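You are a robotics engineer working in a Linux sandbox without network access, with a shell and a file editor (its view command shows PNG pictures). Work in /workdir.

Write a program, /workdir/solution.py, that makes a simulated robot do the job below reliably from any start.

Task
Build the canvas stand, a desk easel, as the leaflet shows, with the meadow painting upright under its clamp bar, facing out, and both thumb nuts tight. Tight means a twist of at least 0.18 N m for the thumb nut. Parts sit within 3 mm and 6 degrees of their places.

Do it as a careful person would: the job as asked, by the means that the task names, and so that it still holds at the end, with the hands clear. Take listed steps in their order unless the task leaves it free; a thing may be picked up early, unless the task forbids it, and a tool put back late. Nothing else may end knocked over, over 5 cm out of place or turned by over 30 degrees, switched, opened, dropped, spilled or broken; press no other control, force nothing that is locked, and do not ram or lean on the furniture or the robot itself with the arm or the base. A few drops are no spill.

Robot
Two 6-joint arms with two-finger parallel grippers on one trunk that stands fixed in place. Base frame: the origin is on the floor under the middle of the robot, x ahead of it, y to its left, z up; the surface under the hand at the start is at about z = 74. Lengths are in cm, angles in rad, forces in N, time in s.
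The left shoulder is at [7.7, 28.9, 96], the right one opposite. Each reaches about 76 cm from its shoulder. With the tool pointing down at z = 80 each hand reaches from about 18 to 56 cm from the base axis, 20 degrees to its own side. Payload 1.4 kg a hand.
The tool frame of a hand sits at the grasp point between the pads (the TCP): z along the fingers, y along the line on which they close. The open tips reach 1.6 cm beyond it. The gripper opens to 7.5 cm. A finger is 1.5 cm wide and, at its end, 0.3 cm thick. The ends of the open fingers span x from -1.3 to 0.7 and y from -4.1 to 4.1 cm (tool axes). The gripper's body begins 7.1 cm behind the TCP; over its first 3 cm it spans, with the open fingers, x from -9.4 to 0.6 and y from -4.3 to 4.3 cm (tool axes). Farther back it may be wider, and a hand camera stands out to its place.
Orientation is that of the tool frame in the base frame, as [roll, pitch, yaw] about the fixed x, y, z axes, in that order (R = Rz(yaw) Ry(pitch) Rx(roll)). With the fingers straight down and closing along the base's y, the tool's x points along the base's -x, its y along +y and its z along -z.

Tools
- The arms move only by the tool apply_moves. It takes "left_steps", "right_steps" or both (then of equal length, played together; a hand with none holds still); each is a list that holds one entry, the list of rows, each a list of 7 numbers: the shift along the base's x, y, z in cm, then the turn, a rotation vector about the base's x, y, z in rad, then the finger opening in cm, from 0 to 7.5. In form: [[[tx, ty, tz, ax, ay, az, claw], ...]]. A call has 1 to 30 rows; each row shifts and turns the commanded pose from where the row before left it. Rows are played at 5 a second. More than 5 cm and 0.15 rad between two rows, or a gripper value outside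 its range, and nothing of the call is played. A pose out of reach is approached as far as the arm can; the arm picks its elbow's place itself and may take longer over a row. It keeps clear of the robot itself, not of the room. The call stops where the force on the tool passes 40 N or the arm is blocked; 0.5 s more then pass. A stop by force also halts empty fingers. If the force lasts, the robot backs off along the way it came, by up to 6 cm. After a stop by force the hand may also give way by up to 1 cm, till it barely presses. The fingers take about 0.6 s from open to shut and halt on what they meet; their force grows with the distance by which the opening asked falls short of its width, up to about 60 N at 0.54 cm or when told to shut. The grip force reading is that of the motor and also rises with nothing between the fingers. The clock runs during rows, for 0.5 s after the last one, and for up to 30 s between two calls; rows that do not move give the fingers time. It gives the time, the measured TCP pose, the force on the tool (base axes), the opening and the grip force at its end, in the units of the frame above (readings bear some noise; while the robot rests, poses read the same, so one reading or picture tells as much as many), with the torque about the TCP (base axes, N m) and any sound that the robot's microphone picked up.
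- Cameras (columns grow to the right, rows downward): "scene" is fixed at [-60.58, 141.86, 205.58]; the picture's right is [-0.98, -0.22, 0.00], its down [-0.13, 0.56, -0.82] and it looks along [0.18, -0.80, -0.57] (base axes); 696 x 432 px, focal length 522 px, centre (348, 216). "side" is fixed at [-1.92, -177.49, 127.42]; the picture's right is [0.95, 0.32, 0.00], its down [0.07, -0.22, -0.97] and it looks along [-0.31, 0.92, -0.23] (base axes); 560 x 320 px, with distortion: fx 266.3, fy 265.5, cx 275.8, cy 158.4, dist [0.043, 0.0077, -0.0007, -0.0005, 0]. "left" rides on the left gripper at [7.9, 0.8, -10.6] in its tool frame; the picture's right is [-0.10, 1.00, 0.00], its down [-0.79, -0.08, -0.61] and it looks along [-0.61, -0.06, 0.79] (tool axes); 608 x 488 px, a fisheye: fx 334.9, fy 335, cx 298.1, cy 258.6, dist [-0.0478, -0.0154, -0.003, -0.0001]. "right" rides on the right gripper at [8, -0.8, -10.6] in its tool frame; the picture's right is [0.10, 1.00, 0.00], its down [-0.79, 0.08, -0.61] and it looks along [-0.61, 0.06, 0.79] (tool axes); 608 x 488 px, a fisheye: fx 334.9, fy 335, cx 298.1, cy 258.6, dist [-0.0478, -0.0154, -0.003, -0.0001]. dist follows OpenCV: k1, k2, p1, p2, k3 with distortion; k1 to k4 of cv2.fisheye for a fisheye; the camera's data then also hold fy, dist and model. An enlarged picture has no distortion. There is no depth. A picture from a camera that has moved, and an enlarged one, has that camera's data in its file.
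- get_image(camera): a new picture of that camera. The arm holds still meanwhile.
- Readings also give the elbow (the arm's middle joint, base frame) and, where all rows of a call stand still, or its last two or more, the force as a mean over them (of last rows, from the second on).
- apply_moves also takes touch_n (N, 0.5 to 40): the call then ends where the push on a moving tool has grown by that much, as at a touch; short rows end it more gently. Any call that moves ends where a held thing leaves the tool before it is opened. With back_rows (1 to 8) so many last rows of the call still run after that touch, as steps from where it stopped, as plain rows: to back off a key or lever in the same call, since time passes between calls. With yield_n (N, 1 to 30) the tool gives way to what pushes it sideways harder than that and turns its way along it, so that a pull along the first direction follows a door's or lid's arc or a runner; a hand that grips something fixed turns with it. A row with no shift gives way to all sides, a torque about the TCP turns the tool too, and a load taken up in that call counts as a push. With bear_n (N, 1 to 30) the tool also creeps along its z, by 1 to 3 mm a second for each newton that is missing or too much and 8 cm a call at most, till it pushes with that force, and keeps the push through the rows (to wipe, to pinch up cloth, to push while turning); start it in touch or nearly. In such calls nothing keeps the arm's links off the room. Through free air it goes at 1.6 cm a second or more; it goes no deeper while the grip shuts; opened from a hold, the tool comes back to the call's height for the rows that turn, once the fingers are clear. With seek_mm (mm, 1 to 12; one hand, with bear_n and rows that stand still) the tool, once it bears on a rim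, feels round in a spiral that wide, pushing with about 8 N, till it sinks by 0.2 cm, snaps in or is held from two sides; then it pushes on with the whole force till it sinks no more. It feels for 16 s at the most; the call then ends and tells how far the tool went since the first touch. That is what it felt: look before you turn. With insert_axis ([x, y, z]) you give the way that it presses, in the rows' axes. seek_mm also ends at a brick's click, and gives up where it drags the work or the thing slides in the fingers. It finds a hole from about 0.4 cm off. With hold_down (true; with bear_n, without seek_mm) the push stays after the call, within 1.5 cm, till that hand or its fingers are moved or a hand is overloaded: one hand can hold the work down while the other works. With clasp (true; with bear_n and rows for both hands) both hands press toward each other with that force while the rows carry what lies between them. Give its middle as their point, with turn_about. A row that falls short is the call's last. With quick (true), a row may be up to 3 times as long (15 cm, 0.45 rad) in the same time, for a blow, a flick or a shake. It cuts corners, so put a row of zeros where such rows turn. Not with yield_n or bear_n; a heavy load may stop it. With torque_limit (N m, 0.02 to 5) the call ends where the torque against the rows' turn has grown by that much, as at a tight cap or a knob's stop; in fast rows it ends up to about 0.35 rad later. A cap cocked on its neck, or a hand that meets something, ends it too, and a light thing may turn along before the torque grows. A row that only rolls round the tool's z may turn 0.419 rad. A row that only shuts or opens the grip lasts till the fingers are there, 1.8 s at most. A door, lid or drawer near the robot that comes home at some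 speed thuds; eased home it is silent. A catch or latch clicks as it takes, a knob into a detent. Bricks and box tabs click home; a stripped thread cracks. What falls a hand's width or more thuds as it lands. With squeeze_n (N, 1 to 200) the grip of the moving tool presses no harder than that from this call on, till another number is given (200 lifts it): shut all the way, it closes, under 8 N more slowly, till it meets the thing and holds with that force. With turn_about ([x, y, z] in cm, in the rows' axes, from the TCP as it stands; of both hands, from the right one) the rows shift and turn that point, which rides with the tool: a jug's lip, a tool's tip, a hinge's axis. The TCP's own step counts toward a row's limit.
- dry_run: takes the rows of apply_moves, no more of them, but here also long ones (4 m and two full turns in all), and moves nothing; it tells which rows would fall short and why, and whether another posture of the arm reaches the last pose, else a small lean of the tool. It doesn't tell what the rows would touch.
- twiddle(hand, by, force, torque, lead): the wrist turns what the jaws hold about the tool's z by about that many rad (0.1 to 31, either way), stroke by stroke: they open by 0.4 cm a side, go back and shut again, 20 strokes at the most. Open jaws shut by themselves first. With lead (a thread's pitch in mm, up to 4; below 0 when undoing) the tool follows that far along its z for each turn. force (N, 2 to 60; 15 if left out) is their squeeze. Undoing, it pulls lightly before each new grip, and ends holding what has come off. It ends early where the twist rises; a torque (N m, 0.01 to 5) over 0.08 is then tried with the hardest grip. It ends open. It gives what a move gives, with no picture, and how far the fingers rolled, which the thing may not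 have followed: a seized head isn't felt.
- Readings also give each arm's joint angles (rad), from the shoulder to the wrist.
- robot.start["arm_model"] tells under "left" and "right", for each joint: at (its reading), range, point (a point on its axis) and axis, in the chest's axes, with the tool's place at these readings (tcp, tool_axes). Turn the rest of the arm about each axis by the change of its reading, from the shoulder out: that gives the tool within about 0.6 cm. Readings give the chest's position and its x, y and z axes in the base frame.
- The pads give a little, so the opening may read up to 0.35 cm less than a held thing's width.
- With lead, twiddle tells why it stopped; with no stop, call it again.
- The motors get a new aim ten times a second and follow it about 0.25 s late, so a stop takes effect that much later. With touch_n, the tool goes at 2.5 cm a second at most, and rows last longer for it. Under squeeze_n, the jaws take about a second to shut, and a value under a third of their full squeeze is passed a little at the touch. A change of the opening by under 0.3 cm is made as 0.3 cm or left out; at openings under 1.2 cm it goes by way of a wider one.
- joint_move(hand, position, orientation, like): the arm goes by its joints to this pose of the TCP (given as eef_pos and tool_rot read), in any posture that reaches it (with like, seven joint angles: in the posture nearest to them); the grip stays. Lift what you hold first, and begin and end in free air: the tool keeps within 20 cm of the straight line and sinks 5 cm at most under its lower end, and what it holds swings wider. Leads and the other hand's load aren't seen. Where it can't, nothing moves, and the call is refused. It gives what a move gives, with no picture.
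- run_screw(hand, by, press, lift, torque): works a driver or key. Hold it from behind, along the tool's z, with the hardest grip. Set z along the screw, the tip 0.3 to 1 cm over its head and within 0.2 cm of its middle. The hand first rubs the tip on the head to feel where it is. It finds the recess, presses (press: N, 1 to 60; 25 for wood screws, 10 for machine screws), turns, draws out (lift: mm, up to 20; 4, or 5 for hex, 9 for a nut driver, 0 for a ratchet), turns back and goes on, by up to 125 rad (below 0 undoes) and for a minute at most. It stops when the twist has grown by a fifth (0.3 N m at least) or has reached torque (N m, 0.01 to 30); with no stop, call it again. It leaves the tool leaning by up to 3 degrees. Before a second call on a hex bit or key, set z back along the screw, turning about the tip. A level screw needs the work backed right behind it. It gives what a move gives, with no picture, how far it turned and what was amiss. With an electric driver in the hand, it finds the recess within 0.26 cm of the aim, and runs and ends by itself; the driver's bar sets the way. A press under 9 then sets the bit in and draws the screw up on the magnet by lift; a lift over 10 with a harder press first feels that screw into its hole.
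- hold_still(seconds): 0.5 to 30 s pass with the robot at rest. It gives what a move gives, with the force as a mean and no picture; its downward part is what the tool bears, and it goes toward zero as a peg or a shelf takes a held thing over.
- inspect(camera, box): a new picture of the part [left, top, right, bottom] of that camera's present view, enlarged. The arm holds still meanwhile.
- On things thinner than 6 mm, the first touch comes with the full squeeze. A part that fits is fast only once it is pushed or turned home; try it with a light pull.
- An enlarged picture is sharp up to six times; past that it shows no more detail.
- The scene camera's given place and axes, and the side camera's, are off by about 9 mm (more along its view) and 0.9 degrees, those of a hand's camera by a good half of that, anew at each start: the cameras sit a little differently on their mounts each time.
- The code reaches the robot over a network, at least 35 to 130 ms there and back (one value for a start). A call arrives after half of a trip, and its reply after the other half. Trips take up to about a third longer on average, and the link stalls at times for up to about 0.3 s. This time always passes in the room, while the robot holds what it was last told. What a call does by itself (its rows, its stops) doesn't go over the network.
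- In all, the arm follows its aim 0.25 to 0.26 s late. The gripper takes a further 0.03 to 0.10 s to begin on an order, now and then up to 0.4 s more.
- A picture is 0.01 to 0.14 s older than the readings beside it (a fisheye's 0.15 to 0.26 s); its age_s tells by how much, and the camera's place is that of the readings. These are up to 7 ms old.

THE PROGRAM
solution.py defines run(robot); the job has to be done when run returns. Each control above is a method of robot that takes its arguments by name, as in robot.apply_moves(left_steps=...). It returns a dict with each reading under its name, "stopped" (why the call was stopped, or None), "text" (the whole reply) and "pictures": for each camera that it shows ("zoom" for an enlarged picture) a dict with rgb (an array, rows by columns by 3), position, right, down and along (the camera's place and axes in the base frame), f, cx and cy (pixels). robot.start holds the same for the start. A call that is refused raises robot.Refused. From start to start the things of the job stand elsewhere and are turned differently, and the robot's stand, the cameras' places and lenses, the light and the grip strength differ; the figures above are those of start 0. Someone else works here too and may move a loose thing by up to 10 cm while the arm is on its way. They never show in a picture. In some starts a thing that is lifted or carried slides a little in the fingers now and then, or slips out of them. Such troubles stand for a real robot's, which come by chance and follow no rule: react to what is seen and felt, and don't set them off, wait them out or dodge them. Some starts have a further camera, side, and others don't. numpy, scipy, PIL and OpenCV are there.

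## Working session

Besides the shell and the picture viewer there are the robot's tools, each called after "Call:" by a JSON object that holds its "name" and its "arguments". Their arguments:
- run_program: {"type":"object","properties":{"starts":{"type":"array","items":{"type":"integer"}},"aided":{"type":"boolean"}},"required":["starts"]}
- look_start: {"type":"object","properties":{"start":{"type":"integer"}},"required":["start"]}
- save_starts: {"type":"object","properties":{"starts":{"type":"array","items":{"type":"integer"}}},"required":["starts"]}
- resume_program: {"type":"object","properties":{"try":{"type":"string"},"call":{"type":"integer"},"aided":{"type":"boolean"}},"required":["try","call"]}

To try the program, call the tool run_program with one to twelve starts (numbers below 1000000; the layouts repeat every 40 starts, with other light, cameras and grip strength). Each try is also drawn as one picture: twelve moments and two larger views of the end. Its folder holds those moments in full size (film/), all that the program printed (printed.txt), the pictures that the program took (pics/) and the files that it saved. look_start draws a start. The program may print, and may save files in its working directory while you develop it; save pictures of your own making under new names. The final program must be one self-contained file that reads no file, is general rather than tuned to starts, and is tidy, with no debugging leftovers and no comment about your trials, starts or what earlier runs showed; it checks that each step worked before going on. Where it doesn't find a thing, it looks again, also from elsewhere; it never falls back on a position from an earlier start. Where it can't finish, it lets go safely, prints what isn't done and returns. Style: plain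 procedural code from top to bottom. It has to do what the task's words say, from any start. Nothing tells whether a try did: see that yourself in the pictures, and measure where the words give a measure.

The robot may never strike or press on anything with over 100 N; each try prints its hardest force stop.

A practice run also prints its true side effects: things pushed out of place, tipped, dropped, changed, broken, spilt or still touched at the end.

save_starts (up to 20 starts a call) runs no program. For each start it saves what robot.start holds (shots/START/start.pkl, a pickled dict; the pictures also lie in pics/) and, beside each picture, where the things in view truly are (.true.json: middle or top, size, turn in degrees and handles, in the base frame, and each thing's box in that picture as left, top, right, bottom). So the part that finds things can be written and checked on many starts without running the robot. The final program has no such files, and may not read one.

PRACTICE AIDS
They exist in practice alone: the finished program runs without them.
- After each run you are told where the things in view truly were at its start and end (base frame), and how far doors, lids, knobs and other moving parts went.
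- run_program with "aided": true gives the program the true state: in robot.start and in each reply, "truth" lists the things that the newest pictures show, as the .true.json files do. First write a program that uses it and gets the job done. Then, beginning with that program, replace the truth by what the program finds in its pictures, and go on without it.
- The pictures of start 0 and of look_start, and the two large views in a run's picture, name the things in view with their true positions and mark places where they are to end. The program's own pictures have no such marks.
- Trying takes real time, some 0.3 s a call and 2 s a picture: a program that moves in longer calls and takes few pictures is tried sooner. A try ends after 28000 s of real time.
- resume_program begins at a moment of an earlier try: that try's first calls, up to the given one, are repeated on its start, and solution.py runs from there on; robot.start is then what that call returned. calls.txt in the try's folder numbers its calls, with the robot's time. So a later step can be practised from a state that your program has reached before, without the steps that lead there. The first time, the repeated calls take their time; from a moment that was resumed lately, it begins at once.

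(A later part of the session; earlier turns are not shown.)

```bash
cd /workdir; cat src/8_steps.py
```

```text
# ------------------------------------------------------------------------------------ finding things

def gaze(hand, eye, target, roll):
    """Tool poses that put the hand's camera at the eye with the target in the free part of its picture."""
    outward = unit((eye - S.arm[hand].root[:3, 3]) * (1, 1, 0))
    return aimed(eye, target - eye, -Z - outward) @ turn(2, roll) @ turn(1, 0.28) @ at(*-S.arm[hand].mount[:3, 3])


def look(hand, focus=None, radius=None):
    """Take a picture and update the belief.  A thing that is missing from its place is searched for."""
    pic = snap(hand, focus, radius)
    pic.shares = absorb(pic)
    for name, share in pic.shares.items():
        thing = S.things[name]
        if share > GOOD + 0.1:
            thing.trust = min(thing.trust + 1, 2)
        elif share < 0.3 and thing.parent == "table" and focus is None and shown_share(pic, name) > 0.5:
            thing.trust -= 1 + (share < 0.12)
            if thing.trust < 0 and not children(name):
                forget(name)
    if focus is None:
        search(pic, [name for name in KINDS if name not in S.things or S.things[name].trust <= 0])
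        chart_table(pic)
    return pic


def search(pic, names):
    for name in names:
        if name != "rest":
            discover(pic, name, name in S.handled)
        elif "painting" in S.things and "painting" not in S.handled:
            settle(pic, name, where("painting") @ at(z=-REST_FLOOR))


def viewpoints(hand, points, distances, heights, busy):
    """Postures, best first, from which a hand's camera sees the points while the other arm is in the busy postures."""
    count, focus = 2500, points.mean(0)
    bearing, height, far, roll = S.random.uniform(*zip((-PI, PI), heights, distances, (-1.5, 1.5)), (count, 4)).T
    eyes = focus + far[:, None] * np.stack([np.cos(bearing) * np.cos(height), np.sin(bearing) * np.cos(height), np.sin(height)], -1)
    joints, room = reach(hand, gaze(hand, eyes, focus, roll))
    keep = np.nonzero(room > 0.12)[0][:400]
    keep = keep[arm_gap(hand, joints[keep], S.arm[hand].opening, layout()) > 2.6]
    keep = keep[mutual_gap(hand, joints[keep], busy) > 4.5]
    balls, solids, scores = ball_centres(OTHER[hand], busy[0], S.arm[OTHER[hand]].opening), scenery(S.x), []
    for eye in eyes[keep]:
        sight = unit(points - eye)
        ahead = np.minimum((balls - eye) @ sight.T, length(points - eye))
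        covered = (length(eye + ahead[..., None] * sight - balls[:, None]) < BALL_RADII[:, None] + 0.2).any(0)
        scores.append(np.mean(~covered & ~hidden(solids, eye, points - 1.5 * sight)))
    return joints[keep], eyes[keep], np.array(scores) + 0.1 * np.minimum(room[keep], 0.3)


def go_to_best(hand, postures, scores):
    """Move to the best posture that has a free way; tells whether there was one."""
    for k in np.argsort(-scores)[:4]:
        way = route(hand, postures[k])
        if way is not None:
            follow(hand, way, 1.3)
            return True
    return False


def view(place):
    """Look at a place from above, with a hand that is free."""
    for hand in sorted(HANDS, key=lambda hand: -SIDE[hand] * place[1] + S.random.normal(0, 12)):
        if not children(hand):
            set_claw(hand, 7.5)
            points = np.maximum(place, (0, -99, TABLE_Z + 1.5)) + S.random.uniform(-4, 4, (12, 3)) * (1, 1, 0)
            postures, eyes, scores = viewpoints(hand, points, (25, 48), (0.6, 1.5), true_joints(OTHER[hand])[None])
            if go_to_best(hand, postures, scores + S.random.uniform(0, 0.3, len(scores))):
                return look(hand)
    return None


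def find(name):
    """See to it that a thing's place is known, looking from more and more places."""
    for attempt in range(24):
        if name in S.things and S.things[name].trust > 0:
            return
        if name in S.things:
            view(middle_of(name))
        elif name in S.last_seen and attempt < 5:
            view(np.append(S.random.normal(S.last_seen[name][:2], 3 * attempt), TABLE_Z))
        else:
            view(np.array([(68, 36, 54)[attempt % 3], (-30, 0, 30, -45, -12, 15, 45)[attempt % 7], TABLE_Z]))
    raise Trouble(f"the {name} was not found")


def survey():
    """Look over the table from several sides with each hand, to find the things and to learn the arms' errors."""
    for hand in HANDS:
        pic = prepare(hand, S.robot.start["pictures"][hand])
        commit(*fit(pic, [hand], S.x, (28, 20, 14, 9, 6, 4, 3, 2))[:2])
        follow(hand, [true_joints(hand) - (0, 0.15, 0.05, 0, 0, 0)])
    views = (((20, 14, 113), (50, 5), 0), ((22, 30, 116), (68, 20), 0), ((26, 44, 110), (44, 36), 0.1),
             ((36, 26, 116), (45, 5), 1.0), ((28, 0, 108), (48, -12), -0.6), ((34, 8, 114), (52, 16), -1.3),
             ((20, 22, 100), (58, 0), 0.4))
    for hand in HANDS:
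        go_to_best(OTHER[hand], [HOME[OTHER[hand]]], np.zeros(1))
        for eye, target, roll in views:
            mirror = np.array([1, SIDE[hand], 1])
            joints = reach(hand, gaze(hand, eye * mirror, (*target, TABLE_Z) * mirror, roll * SIDE[hand]))[0]
            if go_to_best(hand, [np.clip(joints, JOINT_LOW + 0.12, JOINT_HIGH - 0.12)], np.zeros(1)):
                look(hand)


# ------------------------------------------------------------------------------------ handling things

def holder(name):
    """The hand that holds a thing, or None."""
    return S.things[name].parent if name in S.things and S.things[name].parent in HANDS else None


def tool_for(name, T):
    """The tool pose that brings a held thing to T."""
    return T @ inv(S.things[name].pose)


def close_on(hand, name, twin, k, tip=0.0):
    """Bring the open fingers round a thing by sight and close them, with its grip number k."""
    grips, resting = GRIPS[KINDS[name]], not holder(name)
    grip, width = grips.pose[k], grips.width[k]
    retwin(name, form_of(name).twins[twin])
    planned = tipping(where(name), grip, tip, 0)
    away = backed(planned, 5, 0.8 * resting)
    set_claw(hand, width + PLAY + 3 * tip)
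    travel(hand, reach(hand, away)[0])
    for distance in (0.8, 0):
        share = look(hand).shares.get(name, 1)
        goal = tipping(where(name), grip, tip, 0) if name in S.things else EYE
        far, angle = apart(goal, planned)
        if max(far / 1.5, angle / 0.2) > (1 if resting else 2) or (share < 0.35 and distance and resting):
            if name in S.things:
                S.things[name].trust = min(S.things[name].trust, int(share > GOOD))
            glide(hand, away, tries=1)
            raise Trouble(f"the {name} is not where it was")
        glide(hand, backed(goal, distance, 0.8 * resting), tip=PAD)
    S.handled.add(name)
    T = where(name)
    for share in (0.2, 0.4, 0.6, 0.8, 1) if tip else ():
        S.arm[hand].claw = width + 0.9 + 3.2 * tip * (1 - share)
        straight(hand, tipping(T, grip, tip, share), 0.15)
    set_claw(hand, 0, SQUEEZE.get(KINDS[name], 200))
    if not -0.5 < S.arm[hand].opening - width < 0.3:
        set_claw(hand, width + PLAY + 3 * tip)
        loosen(name, slack(name))
        glide(hand, away, tries=1)
        look(hand)
        raise Trouble(f"the fingers did not close on the {name}")
    offset = step_of(inv(where(hand)) @ where(name) @ grip) * (0, 1, 0, 1, 0, 1) * (tip == 0)
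    put(name, hand, where(hand) @ nudge(offset) @ inv(grip), np.zeros((6, 6)))
    S.arm[hand].hold = S.arm[hand].opening
    loosen(name, slack(name) / 4 + shifted(spread(0.025, 0.05), grip))


def take(hand, name, way, k):
    """Pick a thing up; way is the number of its twin turn or, for the painting, of the angle of tipping."""
    if name == "painting":
        close_on(hand, name, 0, k, TIPS[way])
        glide(hand, tool_for(name, where(name) @ at(z=4.5)), 0.2, tries=1)
    else:
        close_on(hand, name, way, k)
        glide(hand, at(z=4.5) @ where(hand), tries=1)
    look(hand)


def hand_over(name, T, twin, k):
    """Hold a thing out at T and take it with the other hand."""
    giver = holder(name)
    travel(giver, reach(giver, tool_for(name, T))[0])
    look(giver)
    close_on(OTHER[giver], name, twin, k)
    set_claw(giver, S.arm[giver].opening + PLAY)
    glide(giver, where(giver) @ at(z=-5), tries=1)
    look(OTHER[giver])


def let_go(name, parent, T, covariance):
    """Open the fingers, leave the thing at T to its new parent and draw the hand back."""
    hand = holder(name)
    put(name, parent, T, covariance)
    set_claw(hand, S.arm[hand].opening + RELEASE + 0.1)
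    glide(hand, backed(where(hand), 5), tries=1)
    return look(hand)


def put_down(name, spot):
    """Set a held thing on the table."""
    hand = holder(name)
    spot = spot @ form_of(name).twins[table_cost(hand, name, spot, layout(), present_grip(name)).argmin()]
    travel(hand, reach(hand, tool_for(name, at(z=4.5) @ spot))[0])
    for height in (0.8, 0):
        look(hand)
        if height and thing_gap(name, spot[None], layout())[0] < 0.5:
            raise Trouble(f"the place for the {name} is taken")
        glide(hand, tool_for(name, at(z=height) @ spot), 0.3, tries=1 + (height > 0))
    lie = at(*(middle_of(name) - placed(spot, form_of(name).middle[None])[0])[:2]) @ spot
    let_go(name, "table", lie, table_spread(lie, 0.05, 0.4))


def free_spots(name, world):
    """Random poses in which a thing could lie on the table, clear of everything else."""
    form, count = form_of(name), 6000
    x, y, yaw = S.random.uniform((22, -58, -PI), (66, 58, PI), (count, 3)).T
    if name == "base":
        x[::4], y[::4] = S.random.normal(S.site[:2, 3], 2.5, (count // 4, 2)).T
    lies = np.array(form.lies)[np.maximum(S.random.integers(-2 * len(form.lies), len(form.lies), count), 0)]
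    spots = at(x, y) @ turn(2, yaw) @ lies
    spots = spots[table_margin(placed(spots, form.skin[::9])).min(-1) > (-2 if name == "base" else 0.5)]
    for other in world:
        spots = spots[gap_to(*other, placed(spots, form.skin[::9])) > 1.5]
    return spots[thing_gap(name, spots, world) > 1.5][:1500 // max(3, len(form.twins))]


def cheapest(name, spots, world, options):
    """For each spot the least cost at which one of the hands' grips can be used there, and that hand and grip."""
    totals, choices = [np.full((len(spots), 1), np.inf)], [(None, 0)]
    for hand, grips in options.items():
        if len(grips.cost) and len(spots):
            totals.append(table_cost(hand, name, spots, world, grips).min(1) + grips.cost)
            choices += [(hand, k) for k in grips.number]
    totals = np.hstack(totals)
    return totals.min(1), [choices[k] for k in totals.argmin(1)]


def plan_move(name, offered, wanted):
    """Where on the table to put a thing, held with an offered grip, so that a wanted or at least a better grip
    can be taken.  Returns the cost, the hand, its grip number and the spot."""
    world, form, grips = layout(name), form_of(name), GRIPS[KINDS[name]]
    later = world + (stand_before(name, S.site) if name != "base" else [])
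    spots, offered = free_spots(name, later), {hand: few(offered[hand], 0, 18) for hand in offered}
    upright = np.array([table_cost(hand, name, at(36, 30 * SIDE[hand]) @ form.lies[0], [], grips).min(0) for hand in HANDS]).min(0)
    asked = {hand: few(grips, wanted[hand] + np.where(np.isfinite(upright), 0, np.inf), 16) for hand in HANDS}
    handy = 8 + 6 * (1 - (spots @ inv(form.lies[0]))[:, 2, 2]) + 0.1 * length(spots[:, :2, 3] - (36, 0))
    for now, then, keep in ((None, None, 60), (world, later, 1)):
        first, choices = cheapest(name, spots, now, offered)
        total = first + np.minimum(cheapest(name, spots, then, asked)[0], handy) + 0.1 * (HORIZON - thing_gap(name, spots, later))
        order = np.argsort(total)[:min(keep, np.isfinite(total).sum())]
        if not len(order):
            return (np.inf,)
        spots, handy, choice = spots[order], handy[order], choices[order[0]]
    return total.min(), *choice, spots[0]


def pick_costs(name, world):
    """For each hand the cost of picking the thing up where it is, for each way and grip."""
    grips, T = GRIPS[KINDS[name]], where(name)
    luck = S.random.uniform(0, 0.03 + 0.15 * S.setbacks, len(grips.cost))
    return {hand: luck + (tipping_cost(hand, T, world, grips) if name == "painting" else table_cost(hand, name, T, world, grips))
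            for hand in HANDS}


def can_take(name, world):
    return min(picks.min() for picks in pick_costs(name, world).values()) < np.inf


def can_pass(name):
    return KINDS[name] not in ("base", "nut", "cup")


def by_either_hand(name, wanted):
    """Costs of grips that are wanted or from which the thing can be passed on to a wanted one."""
    grips, costs = GRIPS[KINDS[name]], dict(wanted)
    for hand in HANDS if can_pass(name) else ():
        asked = few(grips, wanted[OTHER[hand]], 24)
        if len(asked.cost):
            costs[hand] = np.minimum(costs[hand], 1.5 + pass_costs(name, hand, grips, asked).min((1, 2)))
    return costs


def next_move(name, offered, wanted):
    """The best way on for a thing that is not held with a wanted grip: (cost, hand, grip number, action, arguments)."""
    grips, plans = GRIPS[KINDS[name]], []
    for steps in range(3 if name == "painting" else 2):
        wanted = by_either_hand(name, wanted) if steps else wanted
        for hand in offered if can_pass(name) else ():
            cost, *plan = plan_handover(name, hand, offered[hand], few(grips, wanted[OTHER[hand]], 100))
            plans += [(cost, hand, plan[0], hand_over, plan[1:])] if plan else []
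        if steps and name != "painting":
            cost, *plan = plan_move(name, offered, wanted)
            plans += [(cost + 0.5, *plan[:2], put_down, plan[2:])] if plan else []
        if plans:
            return min(plans, key=lambda plan: plan[0])
    return (np.inf,)


def fetch(name, use):
    """Get a thing into a hand with a grip that suits its use, passing or moving it about if need be.
    use(hand, grips) gives the cost of each grip."""
    grips = GRIPS[KINDS[name]]
    for _ in range(10):
        hand = holder(name)
        if hand and use(hand, present_grip(name)).min() < np.inf:
            return
        if not hand:
            find(name)
        wanted = {hand: use(hand, grips).min(0) for hand in HANDS}
        if hand:
            cost, *plan = next_move(name, {hand: present_grip(name)}, wanted)
            if not plan:
                break
            plan[2](name, *plan[3])
            continue
        picks = pick_costs(name, layout(name))
        best = min(((picks[hand].min(0) + grips.cost + wanted[hand])[k], hand, k) for hand in HANDS for k in range(len(grips.cost)))
        if best[0] > 2.5:
            cost, *plan = next_move(name, {hand: few(grips, picks[hand].min(0), 100) for hand in HANDS}, wanted)
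            best = (cost, *plan[:2]) if cost + 0.7 < best[0] else best
        if best[0] < np.inf:
            take(best[1], name, picks[best[1]][:, best[2]].argmin(), best[2])
        else:
            drag(name)
    raise Trouble(f"no suitable grip was found for the {name}")


def fingertip_poses(name, count):
    """Random tool poses in which the shut fingers touch the top of a thing."""
    solid, half = where(name) @ form_of(name).poses[0], form_of(name).half[0]
    spots = placed(solid, np.maximum(half - 2.7, 0) * S.random.uniform(-1, 1, (count, 3)))
    spots[:, 2] = solid[2, 3] + np.abs(solid[2, :3]) @ half
    bearing, tilt, roll = S.random.uniform((-PI, 0, -PI), (PI, 1.35, PI), (count, 3)).T
    poses = turn(2, bearing) @ turn(1, PI - tilt) @ turn(2, roll)
    tips = placed(poses, gripper_points(0)[:6])
    poses[:, :3, 3] = spots - tips[np.arange(count), tips[..., 2].argmin(1)] + HAND_BALLS[0, 3] * Z
    return poses


def slides(name):
    """Shifts along which a thing can be slid over the table, and the cost of each for taking the thing afterwards."""
    form, T, world = form_of(name), where(name), layout(name)
    far, heading = S.random.uniform((3, -PI), (26, PI), (900, 2)).T
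    shifts = at(far * np.cos(heading), far * np.sin(heading))
    margins = table_margin(placed(np.concatenate([T[None], shifts @ T]), form.skin[::9])).min(-1)
    shifts = shifts[(margins[1:] > min(margins[0] - 0.3, 1)) & (length((shifts @ T)[:, :2, 3] - (30, 0)) < 42)]
    for share in np.linspace(0.1, 1, 10):
        gaps = thing_gap(name, (EYE + share * (shifts - EYE)) @ T, world)
        shifts = shifts[gaps > min(thing_gap(name, T[None], world)[0] - 0.2, 1)]
    shifts, grips = shifts[:120], few(GRIPS[KINDS[name]], 0, 300)
    picks = cheapest(name, (EYE + 0.85 * (shifts - EYE)) @ T, world, {hand: grips for hand in HANDS})[0]
    remote = 4 + 0.1 * length((shifts @ T)[:, :2, 3] - (40, 0)) + S.random.uniform(0, 0.5, len(shifts))
    return shifts, np.minimum(picks, remote) + 0.03 * length(shifts[:, :3, 3]) - 0.1 * thing_gap(name, shifts @ T, world)


def plan_drag(name):
    """The hand, tool pose and shift that best slide a thing to where it can be taken."""
    (shifts, costs), best = slides(name), (np.inf,)
    for hand in HANDS:
        poses = fingertip_poses(name, 30000)
        poses = poses[reach(hand, poses)[1] > 0.06][:600]
        cost = path_cost(hand, np.stack([at(z=0.8) @ poses, at(z=4) @ poses]), 0, layout(), 0.35) + 0.6 * poses[:, 2, 2]
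        order = np.argsort(cost)[:min(60, np.isfinite(cost).sum())]
        for k in np.argsort(costs)[:25] if len(order) else ():
            way = np.array([at(z=0.8) @ between(EYE, shifts[k], share) for share in (0.25, 0.5, 0.75, 1)] + [at(z=4) @ shifts[k]])
            total = costs[k] + cost[order] + path_cost(hand, way[:, None] @ poses[order], 0, layout(name), 0.35)
            best = min(best, (total.min(), hand, poses[order[total.argmin()]], shifts[k]), key=lambda plan: plan[0])
    if best[0] == np.inf:
        raise Trouble(f"the {name} is out of reach")
    return best[1:]


def drag(name):
    """Press a fingertip on a thing that no grip reaches and slide it over the table."""
    hand, touch, shift = plan_drag(name)
    before, press = where(name), dict(bear_n=10 if name == "base" else 3, insert_axis=[0, 0, -1])
    travel(hand, reach(hand, at(z=4) @ touch)[0])
    if look(hand).shares.get(name, 1) < 0.35 or name not in S.things:
        return
    set_claw(hand, 0)
    glide(hand, at(*(middle_of(name) - placed(before, form_of(name).middle[None])[0] + 0.2 * Z)) @ touch, 0.3)
    play(hand, np.zeros((8, 6)), **press)
    start = where(hand)
    straight(hand, shift @ start, 0.2, **press)
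    after = at(*(where(hand) - start)[:2, 3]) @ where(name)
    glide(hand, at(z=4) @ where(hand), tries=1)
    put(name, "table", after, table_spread(after, 0.3, 2))
    S.things[name].trust = 0
    set_claw(hand, 7.5)
    look(hand)


# ------------------------------------------------------------------------------------ the building site

FIXED = ("leaflet", "painting", "rest")


def mounting_costs(name, site, world):
    return {hand: seat_cost(hand, name, site, world, GRIPS[KINDS[name]]).min(0) for hand in HANDS}


def loose_parts():
    return [name for name in SEATS if name != "painting" and name in S.things and S.things[name].parent == "table"]


def in_the_way(name, sites):
    return thing_gap("base", sites, [(form_of(name), where(name))]) < 1.6


def choose_site():
    """A pose for the base where the arms can reach every seat, the studs above all."""
    x, y, swing, side = grid(np.arange(38, 51, 1.5), np.arange(10, 29, 2), (-0.12, 0, 0.12, 0.25, 0.4), (1, -1))
    sites = at(x, side * y, TABLE_Z) @ turn(2, PI / 2 - side * swing)
    fixed = [(form_of(name), where(name)) for name in FIXED if name in S.things]
    gap, margin = thing_gap("base", sites, fixed), table_margin(placed(sites, form_of("base").skin[::3])).min(-1)
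    rough = 0.25 * (HORIZON - gap) + 0.4 * np.maximum(1 - margin, 0) + np.where((gap > 0.8) & (margin > -4), 0, np.inf)
    rough += 0.5 * sum(in_the_way(name, sites) for name in loose_parts())
    axial = few(GRIPS["nut"], np.where(GRIPS["nut"].pose[:, 2, 2] < -0.99, 0, np.inf), 1)
    for k in np.nonzero(np.isfinite(rough))[0]:
        rough[k] += sum(seat_cost(HANDS[int(side[k] < 0)], nut, sites[k], None, axial).min() for nut in ("nut 1", "nut 2"))
    best = (np.inf, None)
    for k in [k for s in (1, -1) for k in np.argsort(np.where(side == s, rough, np.inf))[:10:2] if np.isfinite(rough[k])]:
        cost = rough[k]
        for name in SEATS:
            world = fixed[:1 if name == "painting" else 3] + stand_before(name, sites[k])
            wanted = mounting_costs(name, sites[k], world)
            cost += min((wanted[hand] + GRIPS[KINDS[name]].cost).min() for hand in HANDS)
            if name == "painting":
                cost += min(8, *(picks.min() for picks in pick_costs(name, world).values()))
        best = min(best, (cost, k), key=lambda option: option[0])
    if best[1] is None:
        raise Trouble("there is no room to build the stand within reach")
    return sites[best[1]]


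def shut_in(name):
    """Whether a part can be picked up now but no longer once the stand is at its site."""
    return can_take(name, layout(name)) and not can_take(name, layout(name, "base") + stand_before(name, S.site))


def clear_site():
    """Move aside what lies on the site or would be shut in behind the stand."""
    for _ in range(14):
        names = [name for name in loose_parts() if in_the_way(name, S.site[None])[0] or shut_in(name)]
        if not names:
            return
        for name in names:
            picks = pick_costs(name, layout(name))
            wanted = by_either_hand(name, mounting_costs(name, S.site, stand_before(name, S.site)))
            cost, *plan = plan_move(name, {hand: few(GRIPS[KINDS[name]], picks[hand].min(0)) for hand in HANDS}, wanted)
            if plan:
                hand, k, spot = plan
                take(hand, name, picks[hand][:, k].argmin(), k)
                put_down(name, spot)
                break
        else:
            break
    if any(in_the_way(name, S.site[None])[0] for name in loose_parts()):
        raise Trouble("the place for the base could not be cleared")


def place_base():
    """Set the base at a site where the stand can be built."""
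    for name in ("base", "painting"):
        find(name)
    for _ in range(3):
        if not holder("base") and not can_take("base", layout("base")):
            drag("base")
            find("base")
    if S.site is None:
        S.site = choose_site()
    clear_site()
    fetch("base", lambda hand, grips: table_cost(hand, "base", S.site, layout("base"), grips))
    put_down("base", S.site)
```

```bash
cd /workdir; cat src/8b_mount.py src/8c_screw.py src/9_main.py; cat dev/hook.py dev/trace.py dev/build.sh dev/lg.sh
```

```text
# ------------------------------------------------------------------------------------ putting it together

ROCKING = shifted(spread((0.006, 0.009, 0.02), (0.04, 0.02, 0.02)), inv(PIVOT))
SEARCH = [(0, 0), (0, 0), (0, 0.12), (0, -0.12), (0.12, 0), (-0.12, 0), (0, 0), (0.15, 0.15), (-0.15, -0.15),
          (0.15, -0.15), (-0.15, 0.15), (0, 0.25), (0, -0.25)]
THREAD = 0.7  # a nut slides down its stud to this height before the thread takes it
LOWEST = {"painting": -0.05, "cup": -0.1, "nut": THREAD - 0.3}  # aims for the parts that are not pressed home


def at_rest(name, lift=0.0):
    """The parent, pose and covariance of a part that has been left on the stand."""
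    if name in UPRIGHTS:
        return "base", where("base") @ LEANING @ inv(RISE) @ SEATS[name][0], ROCKING
    return "base", where("base") @ SEATS[name][0] @ at(z=lift), spread(0.01, (0.15, 0.12, 0.05))


def mounted(name):
    return name in S.things and S.things[name].parent == "base"


def confirm(name, lift=0.0):
    """Look from several sides whether a part is on its seat; if it is not, it counts as lost."""
    put(name, *at_rest(name, lift))
    for _ in range(4):
        pic = view(middle_of(name))
        if pic and pic.shares.get(name, 0) > GOOD:
            return True
    forget(name)
    return False


def watch_stand(hand):
    """Look at the stand after it may have been shifted."""
    loosen("base", table_spread(where("base"), 0.04, 0.4))
    look(hand)


def seat_now(name, lift=0.0):
    """Where a part has to be at some height over its seat, going by the stand as it really is."""
    base, seat = where("base"), SEATS[name][0] @ at(z=lift)
    height = (inv(RISE) @ seat)[2, 3] + SOCKET_DEPTH
    if name in BARS:
        left, right = (where(upright) @ at(z=height) for upright in UPRIGHTS)
        T = aimed((left + right)[:3, 3] / 2, (base @ seat)[:3, 2], (right - left)[:3, 3])
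        return T @ at(z=(inv(T) @ base @ seat)[2, 3])
    if KINDS[name] == "nut":
        return where(name.replace("nut", "upright")) @ at(z=height)
    return base @ seat


def joints_of(name):
    """The points of a part, in its own axes, that have to meet the stand."""
    return np.array([[-6.0, 0, 0], [6, 0, 0]]) if name in BARS + ("painting",) else np.zeros((1, 3))


def height_of(name):
    return (inv(seat_now(name)) @ where(name))[2, 3]


def misfit(name):
    """How far each joint of a part is off its way to the seat (x, y) and above the seat (z)."""
    height = height_of(name)
    return placed(inv(seat_now(name, height)) @ where(name), joints_of(name)) - joints_of(name) + height * Z


def post_watcher(name, lifts):
    """Put the free hand's camera where it sees the joints from another side than the working hand's."""
    hand = holder(name)
    watcher, poses = OTHER[hand], np.array([seat_now(name, lift) for lift in lifts])
    points = placed(poses[0], (joints_of(name)[:, None] + [[0, 0, -0.8], [0, 0, -0.1], [0, 0, 0.5]]).reshape(-1, 3))
    busy = reach(hand, tool_for(name, poses))[0]
    set_claw(watcher, 7.5)
    postures, eyes, scores = viewpoints(watcher, points, (17, 34), (-0.1, 0.8), np.vstack([busy, true_joints(hand)]))
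    sights = eyes - points.mean(0)
    own = (tool_for(name, poses[0]) @ S.arm[hand].mount)[:3, 3] - points.mean(0)
    across = length(np.cross(unit(sights), unit(own))) * length(np.cross(unit(sights), poses[0][:3, 2]))
    return go_to_best(watcher, postures, scores * (0.4 + across) / np.sqrt(length(sights)))


def watch(name, watched, closely=False, touched=False):
    """Look at a held part and the stand, with the watcher too if it is posted."""
    hand = holder(name)
    loosen(name, slack(name) / (16 if touched else 200))
    if touched:
        S.P[SLOT["base"], SLOT["base"]] += table_spread(where("base"), 0.01, 0.1)
        for part in children("base"):
            put(part, *at_rest(part))
    if watched:
        look(OTHER[hand])
    look(hand)
    for point in placed(where(name), joints_of(name)) if watched and closely else ():
        look(OTHER[hand], point, 4.5)


def tool_over_seat(name, lift, aside=(0, 0)):
    """The tool pose that holds a part at a height over its seat."""
    T = seat_now(name, lift) @ at(*aside)
    if len(form_of(name).twins) > 2:
        T = aimed(T[:3, 3], T[:3, 2], where(name)[:3, 0])
    return tool_for(name, T)


def line_up(name, gate, aside, within):
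    """Creep down to just over a gate, correcting on the way; the joints stick and slip, so it takes some goes."""
    hand = holder(name)
    for lift in gate + np.array([0.7, 0.55, 0.45, 0.35, 0.3, 0.25, 0.25]):
        off = misfit(name) - (*aside, 0)
        dbg('   line_up',off.ravel())
        if length(off[:, :2]).max() < within and off[:, 2].max() < gate + 0.65:
            return
        lift = min(lift, max(off[:, 2].mean() - 0.1, gate + 0.15))
        straight(hand, between(where(hand), tool_over_seat(name, lift, aside), 0.8), 0.3)


def sink(name, lowest, aside):
    """Lower a held part toward a height over its seat until something holds it up; then ease the push.
    Sideways errors are trimmed only while nothing guides the part, so that no force builds up."""
    hand, level, gates = holder(name), height_of(name), SEATS[name][1]
    aim, axis, free = where(hand), seat_now(name)[:3, 2], np.array(S.reply[hand + "_ft_force"])
    while level > lowest:
        if height_of(name) > gates[0] - 0.1 or name == "painting":
            aim = between(aim, tool_for(name, where(name) @ at(z=level - height_of(name))), 0.6)
        ahead = max([gate for gate in gates if gate < level + 0.7] + [0])
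        stride = np.clip(level - ahead - 0.35, 0.4, 3)
        level, start = max(level - stride, lowest), aim
        aim = tool_over_seat(name, level, aside)
        if straight(hand, aim, 0.15 * stride + 0.05, start, touch_n=14):
            return
        lag, push = height_of(name) - level, dot(S.reply[hand + "_ft_force"] - free, axis)
        dbg('   sink',round(level,2),'lag',round(lag,2),'push',round(push,1),misfit(name).ravel(),S.reply[hand + "_ft_force"])
        if lag + 0.08 * push > 0.95:
            break
    straight(hand, between(aim, where(hand), 0.8), start=aim)


def present(name):
    """Fetch a part and hold it above its seat."""
    def use(hand, grips):
        return seat_cost(hand, name, where("base"), layout(name), grips)

    fetch(name, use)
    hand = holder(name)
    retwin(name, inv(form_of(name).twins[use(hand, present_grip(name)).argmin()]))
    for part in children("base"):
        put(part, *at_rest(part))
    travel(hand, reach(hand, tool_for(name, where("base") @ SEATS[name][0] @ seat_path(name)[-1]))[0])
    look(hand)


def insert(name):
    """Lower a part that is held above the stand onto its seat, trying again a little aside where it catches."""
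    hand, gates, tight = holder(name), SEATS[name][1], name in ("head rail", *NUTS)
    watched, gate = post_watcher(name, [gates[0] + 0.4, gates[0] + 3, gates[0] / 2, 0]), gates[0]
    checkpoint('posted')
    if watched:
        look(OTHER[hand])
    for attempt, aside in enumerate(SEARCH):
        if gate:
            glide(hand, tool_over_seat(name, gate + 1.1, aside), 0.3, tries=1)
            watch(name, watched, tight or attempt > 0, attempt > 0)
            line_up(name, gate, aside, 0.08 if tight else 0.14)
        else:
            glide(hand, tool_over_seat(name, height_of(name) + 0.2), 0.2, tries=1)
        sink(name, LOWEST.get(KINDS[name], -0.5), aside if gate else (0, 0))
        watch(name, watched, name == "head rail", True)
        off = misfit(name)
        dbg('   after sink',off.ravel())
        if off[:, 2].max() < (0.95 if name in NUTS else 0.4) and abs(off[0, 0]) < (0.18 if name == "painting" else 0.6):
            return
        gate = max([gate for gate in gates if abs(gate - off[:, 2].max()) < 0.5 or name == "painting"] + [0])
        gate = gates[0] if off[:, 2].max() > gates[0] or length(off[:, :2]).max() > 0.8 else gate
    raise Trouble(f"the {name} does not go onto its place")


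def mount(name):
    """Put a part on its seat and see that it stays there."""
    present(name)
    try:
        insert(name)
    except Trouble:
        if holder(name):
            rise = at(z=max(SEATS[name][1][0] + 2.5 - height_of(name), 0))
            glide(holder(name), tool_for(name, where(name) @ rise), 0.3, tries=1)
            raise
        back_out()
        if confirm(name, THREAD * (name in NUTS)):
            return
        raise
    lift = THREAD * (name in NUTS)
    if let_go(name, *at_rest(name, lift)).shares.get(name, 0) < GOOD and not confirm(name, lift):
        raise Trouble(f"the {name} did not stay on its place")


# ------------------------------------------------------------------------------------ the thumb nuts

NUT_GRIP = at(z=1.1 + PAD[2]) @ turn(0, PI)
NUT_WIDTH = 2.6
LEAD = 0.1 / (2 * PI)  # how far a nut sinks for each rad
TIGHT = 0.3  # N m as read at the wrist; the task's 0.18 with room for the joints' friction


def round_nut(hand, name, angles):
    """Tool poses with the fingers round a nut, at angles about its stud."""
    place = where(name)[:3, 3]
    return aimed(place, seat_now(name)[:3, 2], S.arm[hand].root[:3, 3] - place) @ turn(2, angles) @ NUT_GRIP


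def stroke_range(hand, name):
    """First and last angle of the longest stroke that a hand can give a nut."""
    angles = np.arange(2.2, -2.25, -0.1)
    poses = round_nut(hand, name, angles)
    stations = np.stack([poses @ at(z=height_of(name)), poses, poses @ at(z=-2.5)])
    free = np.isfinite(path_cost(hand, stations, NUT_WIDTH + PLAY, layout(name, "head rail", *UPRIGHTS), 0.5))
    runs = np.split(angles, np.nonzero(~free)[0])
    longest = max(runs, key=len)[1:]
    return longest[[0, -1]] if len(longest) > 6 else np.zeros(2)


def swing(hand, name, angle, pace, **options):
    """Turn the hand about a nut's stud to an angle; turning clockwise, it takes the nut down the thread."""
    x = (inv(round_nut(hand, name, 0.0) @ inv(NUT_GRIP)) @ where(hand))[:2, 0]
    now = np.arctan2(x[1], x[0])
    angles = np.linspace(now, angle, int(abs(angle - now) / 0.1) + 2)
    drop = np.clip(LEAD * (now - angles), 0, max(height_of(name), 0))
    joints = reach(hand, round_nut(hand, name, angles) @ at(z=drop))[0]
    joints += np.linspace(1, 0, len(joints))[:, None] * (true_joints(hand) - joints[0])
    S.things[name].pose = S.things[name].pose @ at(z=-drop[-1])
    return follow(hand, joints[1:], pace, **options)


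def tighten(hand, name, first):
    """Turn a nut on in small steps until the twist is high enough.  Returns the twist, or 0 if it stays loose."""
    twists = [0.0] * 5
    for angle in first - 0.05 * np.arange(1, 12):
        swing(hand, name, angle, 0.3)
        twists.append(dot(np.array(S.reply[hand + "_wrist_torque"]), seat_now(name)[:3, 2]))
        if np.mean(twists[-2:]) > TIGHT or np.mean(twists[-5:]) > 0.85 * TIGHT:
            return max(twists)
    return 0


def screw(name):
    """Run a nut down its stud with a light grip, stroke by stroke, and tighten it with a firm one."""
    hand = max(HANDS, key=lambda hand: np.ptp(stroke_range(hand, name)))
    (first, last), firm = stroke_range(hand, name), False
    if first == last:
        raise Trouble(f"the {name} cannot be turned where it is")
    set_claw(hand, NUT_WIDTH + PLAY)
    travel(OTHER[hand], HOME[OTHER[hand]])
    travel(hand, reach(hand, round_nut(hand, name, first) @ at(z=-2.5))[0])
    for stroke in range(70):
        if stroke % 4 == 0 or firm:
            loosen(name, spread(0.01, (0.06, 0.06, 0.1)))
            look(hand)
        if apart(where(hand), round_nut(hand, name, first))[0] > 0.16:
            glide(hand, round_nut(hand, name, first), 0.3, tries=2)
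        set_claw(hand, 0, 200 if firm else 12)
        if abs(S.arm[hand].opening - NUT_WIDTH) > 0.4:
            break
        twist = tighten(hand, name, first) if firm else 0
        firm = not firm and (swing(hand, name, last, 2, quick=True, torque_limit=0.15) or height_of(name) < 0.02)
        set_claw(hand, NUT_WIDTH + PLAY)
        if twist:
            glide(hand, where(hand) @ at(z=-3), tries=1)
            watch_stand(hand)
            if height_of(name) > 0.4:
                raise Trouble(f"the {name} binds above the head rail")
            print(f"The {name} is tightened to about {twist:.2f} N m.")
            return
        swing(hand, name, first, 2.5, quick=True)
    set_claw(hand, NUT_WIDTH + PLAY)
    glide(hand, where(hand) @ at(z=-3), tries=1)
    confirm(name, height_of(name))
    raise Trouble(f"the {name} does not get tight")


# ------------------------------------------------------------------------------------ the job

def begin(robot):
    start = robot.start
    S.robot, S.random, S.things, S.arm, S.last_seen = robot, np.random.default_rng(0), {}, {}, {}
    S.x, S.P = np.zeros(STATE), np.diag(np.r_[ARM_SPREAD, ARM_SPREAD, np.zeros(STATE - 72)] ** 2)
    S.floor = np.stack(grid(np.arange(MAP_CELLS[0]) + 10.0, np.arange(MAP_CELLS[1]) - 75.0, [TABLE_Z]), -1)
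    S.handled, S.site, S.setbacks = set(), None, 0
    S.grey_votes = np.zeros(len(S.floor))
    for hand in HANDS:
        lens, joints = start["pictures"][hand], read_joints(start, hand)
        root = at(*start["chest position"]) @ at(6, 30 * SIDE[hand])
        mount = inv(arm_frames(root, joints)[-1]) @ aimed(lens["position"], lens["along"], lens["right"])
        S.arm[hand] = SimpleNamespace(root=root, mount=mount, joints=joints, grey=None, claw=7.5, hold=0.0)
    note(start)


def back_out():
    """Draw both hands away from whatever they are close to."""
    for hand in HANDS:
        if travel_gap(hand, true_joints(hand)[None], layout())[0] < 1.5:
            ways = np.array([backed(where(hand), 4), at(z=4) @ where(hand), where(hand) @ at(z=-4)])
            joints, room = reach(hand, ways)
            with suppress(Trouble):
                straight(hand, ways[np.argmax(travel_gap(hand, joints, layout()) - 9 * (room < 0))], 0.3)


def persist(step, *arguments):
    """Do a step; after a setback back out and do it anew."""
    for S.setbacks in range(7):
        try:
            return step(*arguments)
        except Trouble as trouble:
            print(f"Setback: {trouble}.")
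            back_out()
    raise Trouble("there were too many setbacks")


def build(name):
    find("base")
    if not mounted(name):
        mount(name)
    if name in NUTS:
        screw(name)


def set_aside(name):
    """Leave a part that is still held on the table."""
    hand = holder(name)
    if hand:
        cost, *plan = plan_move(name, {hand: present_grip(name)}, {hand: 0 for hand in HANDS})
        if not plan:
            raise Trouble(f"no place was found for the {name}")
        put_down(name, plan[2])


def run(robot):
    begin(robot)
    done = []
    try:
        survey()
        persist(place_base)
        for name in SEATS:
            persist(build, name)
            done.append(name)
    except (Trouble, robot.Refused) as trouble:
        print(f"Giving up: {trouble}.")
    for step, *arguments in [(set_aside, name) for name in SEATS] + [(travel, hand, HOME[hand]) for hand in HANDS]:
        with suppress(Trouble, robot.Refused):
            persist(step, *arguments)
    missing = [name for name in SEATS if name not in done]
    print("Not done: " + ", ".join(missing) + "." if missing else "The stand is built.")


# =============================== DEV HOOK (never in the final program)
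import pickle, time, os, copy, traceback, builtins
np.set_printoptions(precision=2, suppress=True, linewidth=200)
D = SimpleNamespace(n=0, log=[], truth=None, t0=time.time(), clock=0, pics=0)
TN={'easel base':'base','easel upright':'upright','easel ledge':'ledge','back rail':'back rail','clamp bar':'clamp bar','head rail':'head rail','thumb nut':'nut','small brush cup':'cup','poppy meadow painting':'painting','canvas rest':'rest','leaflet':'leaflet'}
_f=open('dbg.txt','w')
def dbg(*a):
    builtins.print(f'[{D.n:4d} {D.clock:6.1f}]',*a,file=_f,flush=True)
def print(*a):
    builtins.print(f'[{D.n}]',*a); dbg('PRINT',*a)
class Proxy:
    def __init__(s,r): s.r=r; s.start=r.start; s.Refused=r.Refused
    def __getattr__(s,name):
        f=getattr(s.r,name)
        def call(**kw):
            rep=f(**kw); D.n+=1
            D.clock=rep.get('clock',D.clock)
            if rep.get('truth') is not None: D.truth=rep['truth']
            D.log.append((D.n,name,kw,{k:v for k,v in rep.items() if k!='pictures'}))
            if rep.get('stopped'): dbg('STOPPED',name,rep['stopped'])
            return rep
        return call
def snapshot():
    return copy.deepcopy({k:v for k,v in vars(S).items() if k not in('robot',)})
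def overlay(pic,scale=1.5):
    im=cv2.resize(pic.lens['rgb'][:,:,::-1],None,fx=scale,fy=scale,interpolation=cv2.INTER_CUBIC)
    sol=scenery(S.x) if S.things else None
    for n in list(S.things):
        e=find_edges(pic,n,S.x,2,sol)
        if e is None: continue
        u=project(pic.lens,placed(relative_chain(pic,n,S.x)[0],e.points))
        good=(np.abs(e.offset)<1.3)*e.weight*np.clip(e.agree/0.15,0,1)/np.where(e.rim,1,.4)
        for p,g,r in zip((u+.5)*scale-.5,good,e.rim):
            cv2.circle(im,(int(p[0]*16),int(p[1]*16)),int(13*scale**.5),((255,0,255) if r else (255,255,0)) if g>.5 else (0,0,255),-1,cv2.LINE_AA,4)
    return im[::-1,::-1].copy()
def box_centre(n):
    p=placed(where(n),form_of(n).skin); return (p.min(0)+p.max(0))/2
def compare(names=None):
    if not D.truth: return ''
    th=D.truth['things'] if isinstance(D.truth,dict) else D.truth
    out=[]
    for n in (names or S.things):
        c=[t for t in th if TN.get(t['name'])==KINDS[n] and 'centre' in t]
        if c and n in S.things:
            d=min((middle_of(n)-np.array(t['centre']) for t in c),key=length)
            out.append(f'{n}:({d[0]:.1f},{d[1]:.1f},{d[2]:.1f})')
    return ' '.join(out)
_absorb=absorb
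def absorb(pic,*a,**k):
    t=time.time()
    os.makedirs('st',exist_ok=True)
    pickle.dump((pic.hand,pic.lens,{k_:v for k_,v in snapshot().items() if k_ not in('floor','grey_votes','reply')},a,k),open(f'st/{D.n:04d}.pkl','wb'))
    before={n:relative_chain(pic,n,S.x)[0] for n in S.things}
    sh=_absorb(pic,*a,**k)
    mv={n:length((relative_chain(pic,n,S.x)[0]@at(*form_of(n).middle)-before[n]@at(*form_of(n).middle))[:3,3]) for n in sh if n in S.things}
    dbg('absorb',pic.hand,'zoom' if pic.lens.get('model')!='fisheye' else '',' '.join(f'{n}={v:.2f}'+(f'/{mv[n]:.2f}' if n in mv else '') for n,v in sh.items()),f'{time.time()-t:.1f}s')
    os.makedirs('ov',exist_ok=True); cv2.imwrite(f'ov/{D.n:04d}.jpg',overlay(pic),[1,85])
    return sh
_discover=discover
def discover(pic,name,*a,**k):
    r=_discover(pic,name,*a,**k); dbg('  discover',name,np.array(r),compare([name]) if name in S.things else '')
    if name in S.things: cv2.imwrite(f'ov/{D.n:04d}.jpg',overlay(pic),[1,85])
    return r
def checkpoint(tag):
    dbg('CHECKPOINT',tag,compare()); pickle.dump(snapshot(),open(f'ck_{D.n}.pkl','wb'))
def traced(name,ck=False):
    f=globals().get(name)
    if f is None: return
    def g(*a,**k):
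        t=time.time(); args=' '.join(str(v) for v in a if isinstance(v,(str,int,float)))
        if ck: checkpoint(name+' '+args)
        dbg('>',name,args)
        try: r=f(*a,**k)
        except Trouble as e:
            dbg('<',name,args,'TROUBLE',e); raise
        dbg('<',name,args,r if isinstance(r,(str,float,bool,int)) else '',f'{time.time()-t:.1f}s'); return r
    globals()[name]=g
_begin=begin
def begin(robot):
    if RESUME:
        vars(S).update(pickle.load(open(f'/workdir/runs/{RESUME[0]}/ck_{RESUME[1]}.pkl','rb'))); D.n=RESUME[1]
        robot.start=pickle.load(open(f'/workdir/runs/{RESUME[0]}/start.pkl','rb')); S.robot=robot
    else: _begin(robot)
    pickle.dump(robot.start,open('start.pkl','wb'))
_run=run
def run(robot):
    try: _run(Proxy(robot))
    except Exception:
        dbg(traceback.format_exc()); raise
    finally:
        checkpoint('end'); pickle.dump(D.log,open('log.pkl','wb')); builtins.print('calls',D.n,'clock',D.clock,'real',round(time.time()-D.t0))
RESUME=None
for _n in ('survey','place_base','clear_site','present','take','hand_over','put_down','mount','drag','screw'): traced(_n,True)
for _n in ('choose_site','fetch','find','view','post_watcher','next_move','let_go','confirm','tighten'): traced(_n)
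_glide=glide
def glide(hand,goal,*a,**k):
    n=D.n; r=_glide(hand,goal,*a,**k); e=step_of(inv(goal)@where(hand))
    dbg(f'  glide {hand} calls {D.n-n} err',(where(hand)-goal)[:3,3],np.degrees(e[:3]),'F',S.reply[hand+'_ft_force']); return r
_set_claw=set_claw
def set_claw(hand,o,*a):
    _set_claw(hand,o,*a); dbg(f'  claw {hand} {o:.2f} ->',S.arm[hand].opening,S.reply[hand+'_grasp_force'])
#!/bin/bash
# build.sh [extra.py] [RUN CALL]
cd /workdir && cat $(LC_ALL=C ls src/[0-9]*.py) > tmp/prog.py && cat tmp/prog.py dev/hook.py dev/trace.py > solution.py
[ -n "$1" ] && [ "$1" != "-" ] && cat "$1" >> solution.py
[ -n "$2" ] && echo "RESUME=('$(basename $(ls -d runs/$2*))',$3)" >> solution.py
python3 -m py_compile solution.py
#!/bin/bash
# lg.sh RUN [from] [to] [width]
awk -v a=${2:-0} -v b=${3:-99999} '{ if (match($0,/^\[ *[0-9]+/)) n=substr($0,2,RLENGTH-1)+0; if (n>=a && n<=b) print }' /workdir/runs/$1*/dbg.txt | grep -v -e CHECKP -e glide -e claw -e absorb -e ' find ' -e next_move -e '< take' -e fetch -e present -e let_go -e '> post_w' -e '< put_down' -e '< hand_over' -e discover | cut -c1-${4:-150}
```

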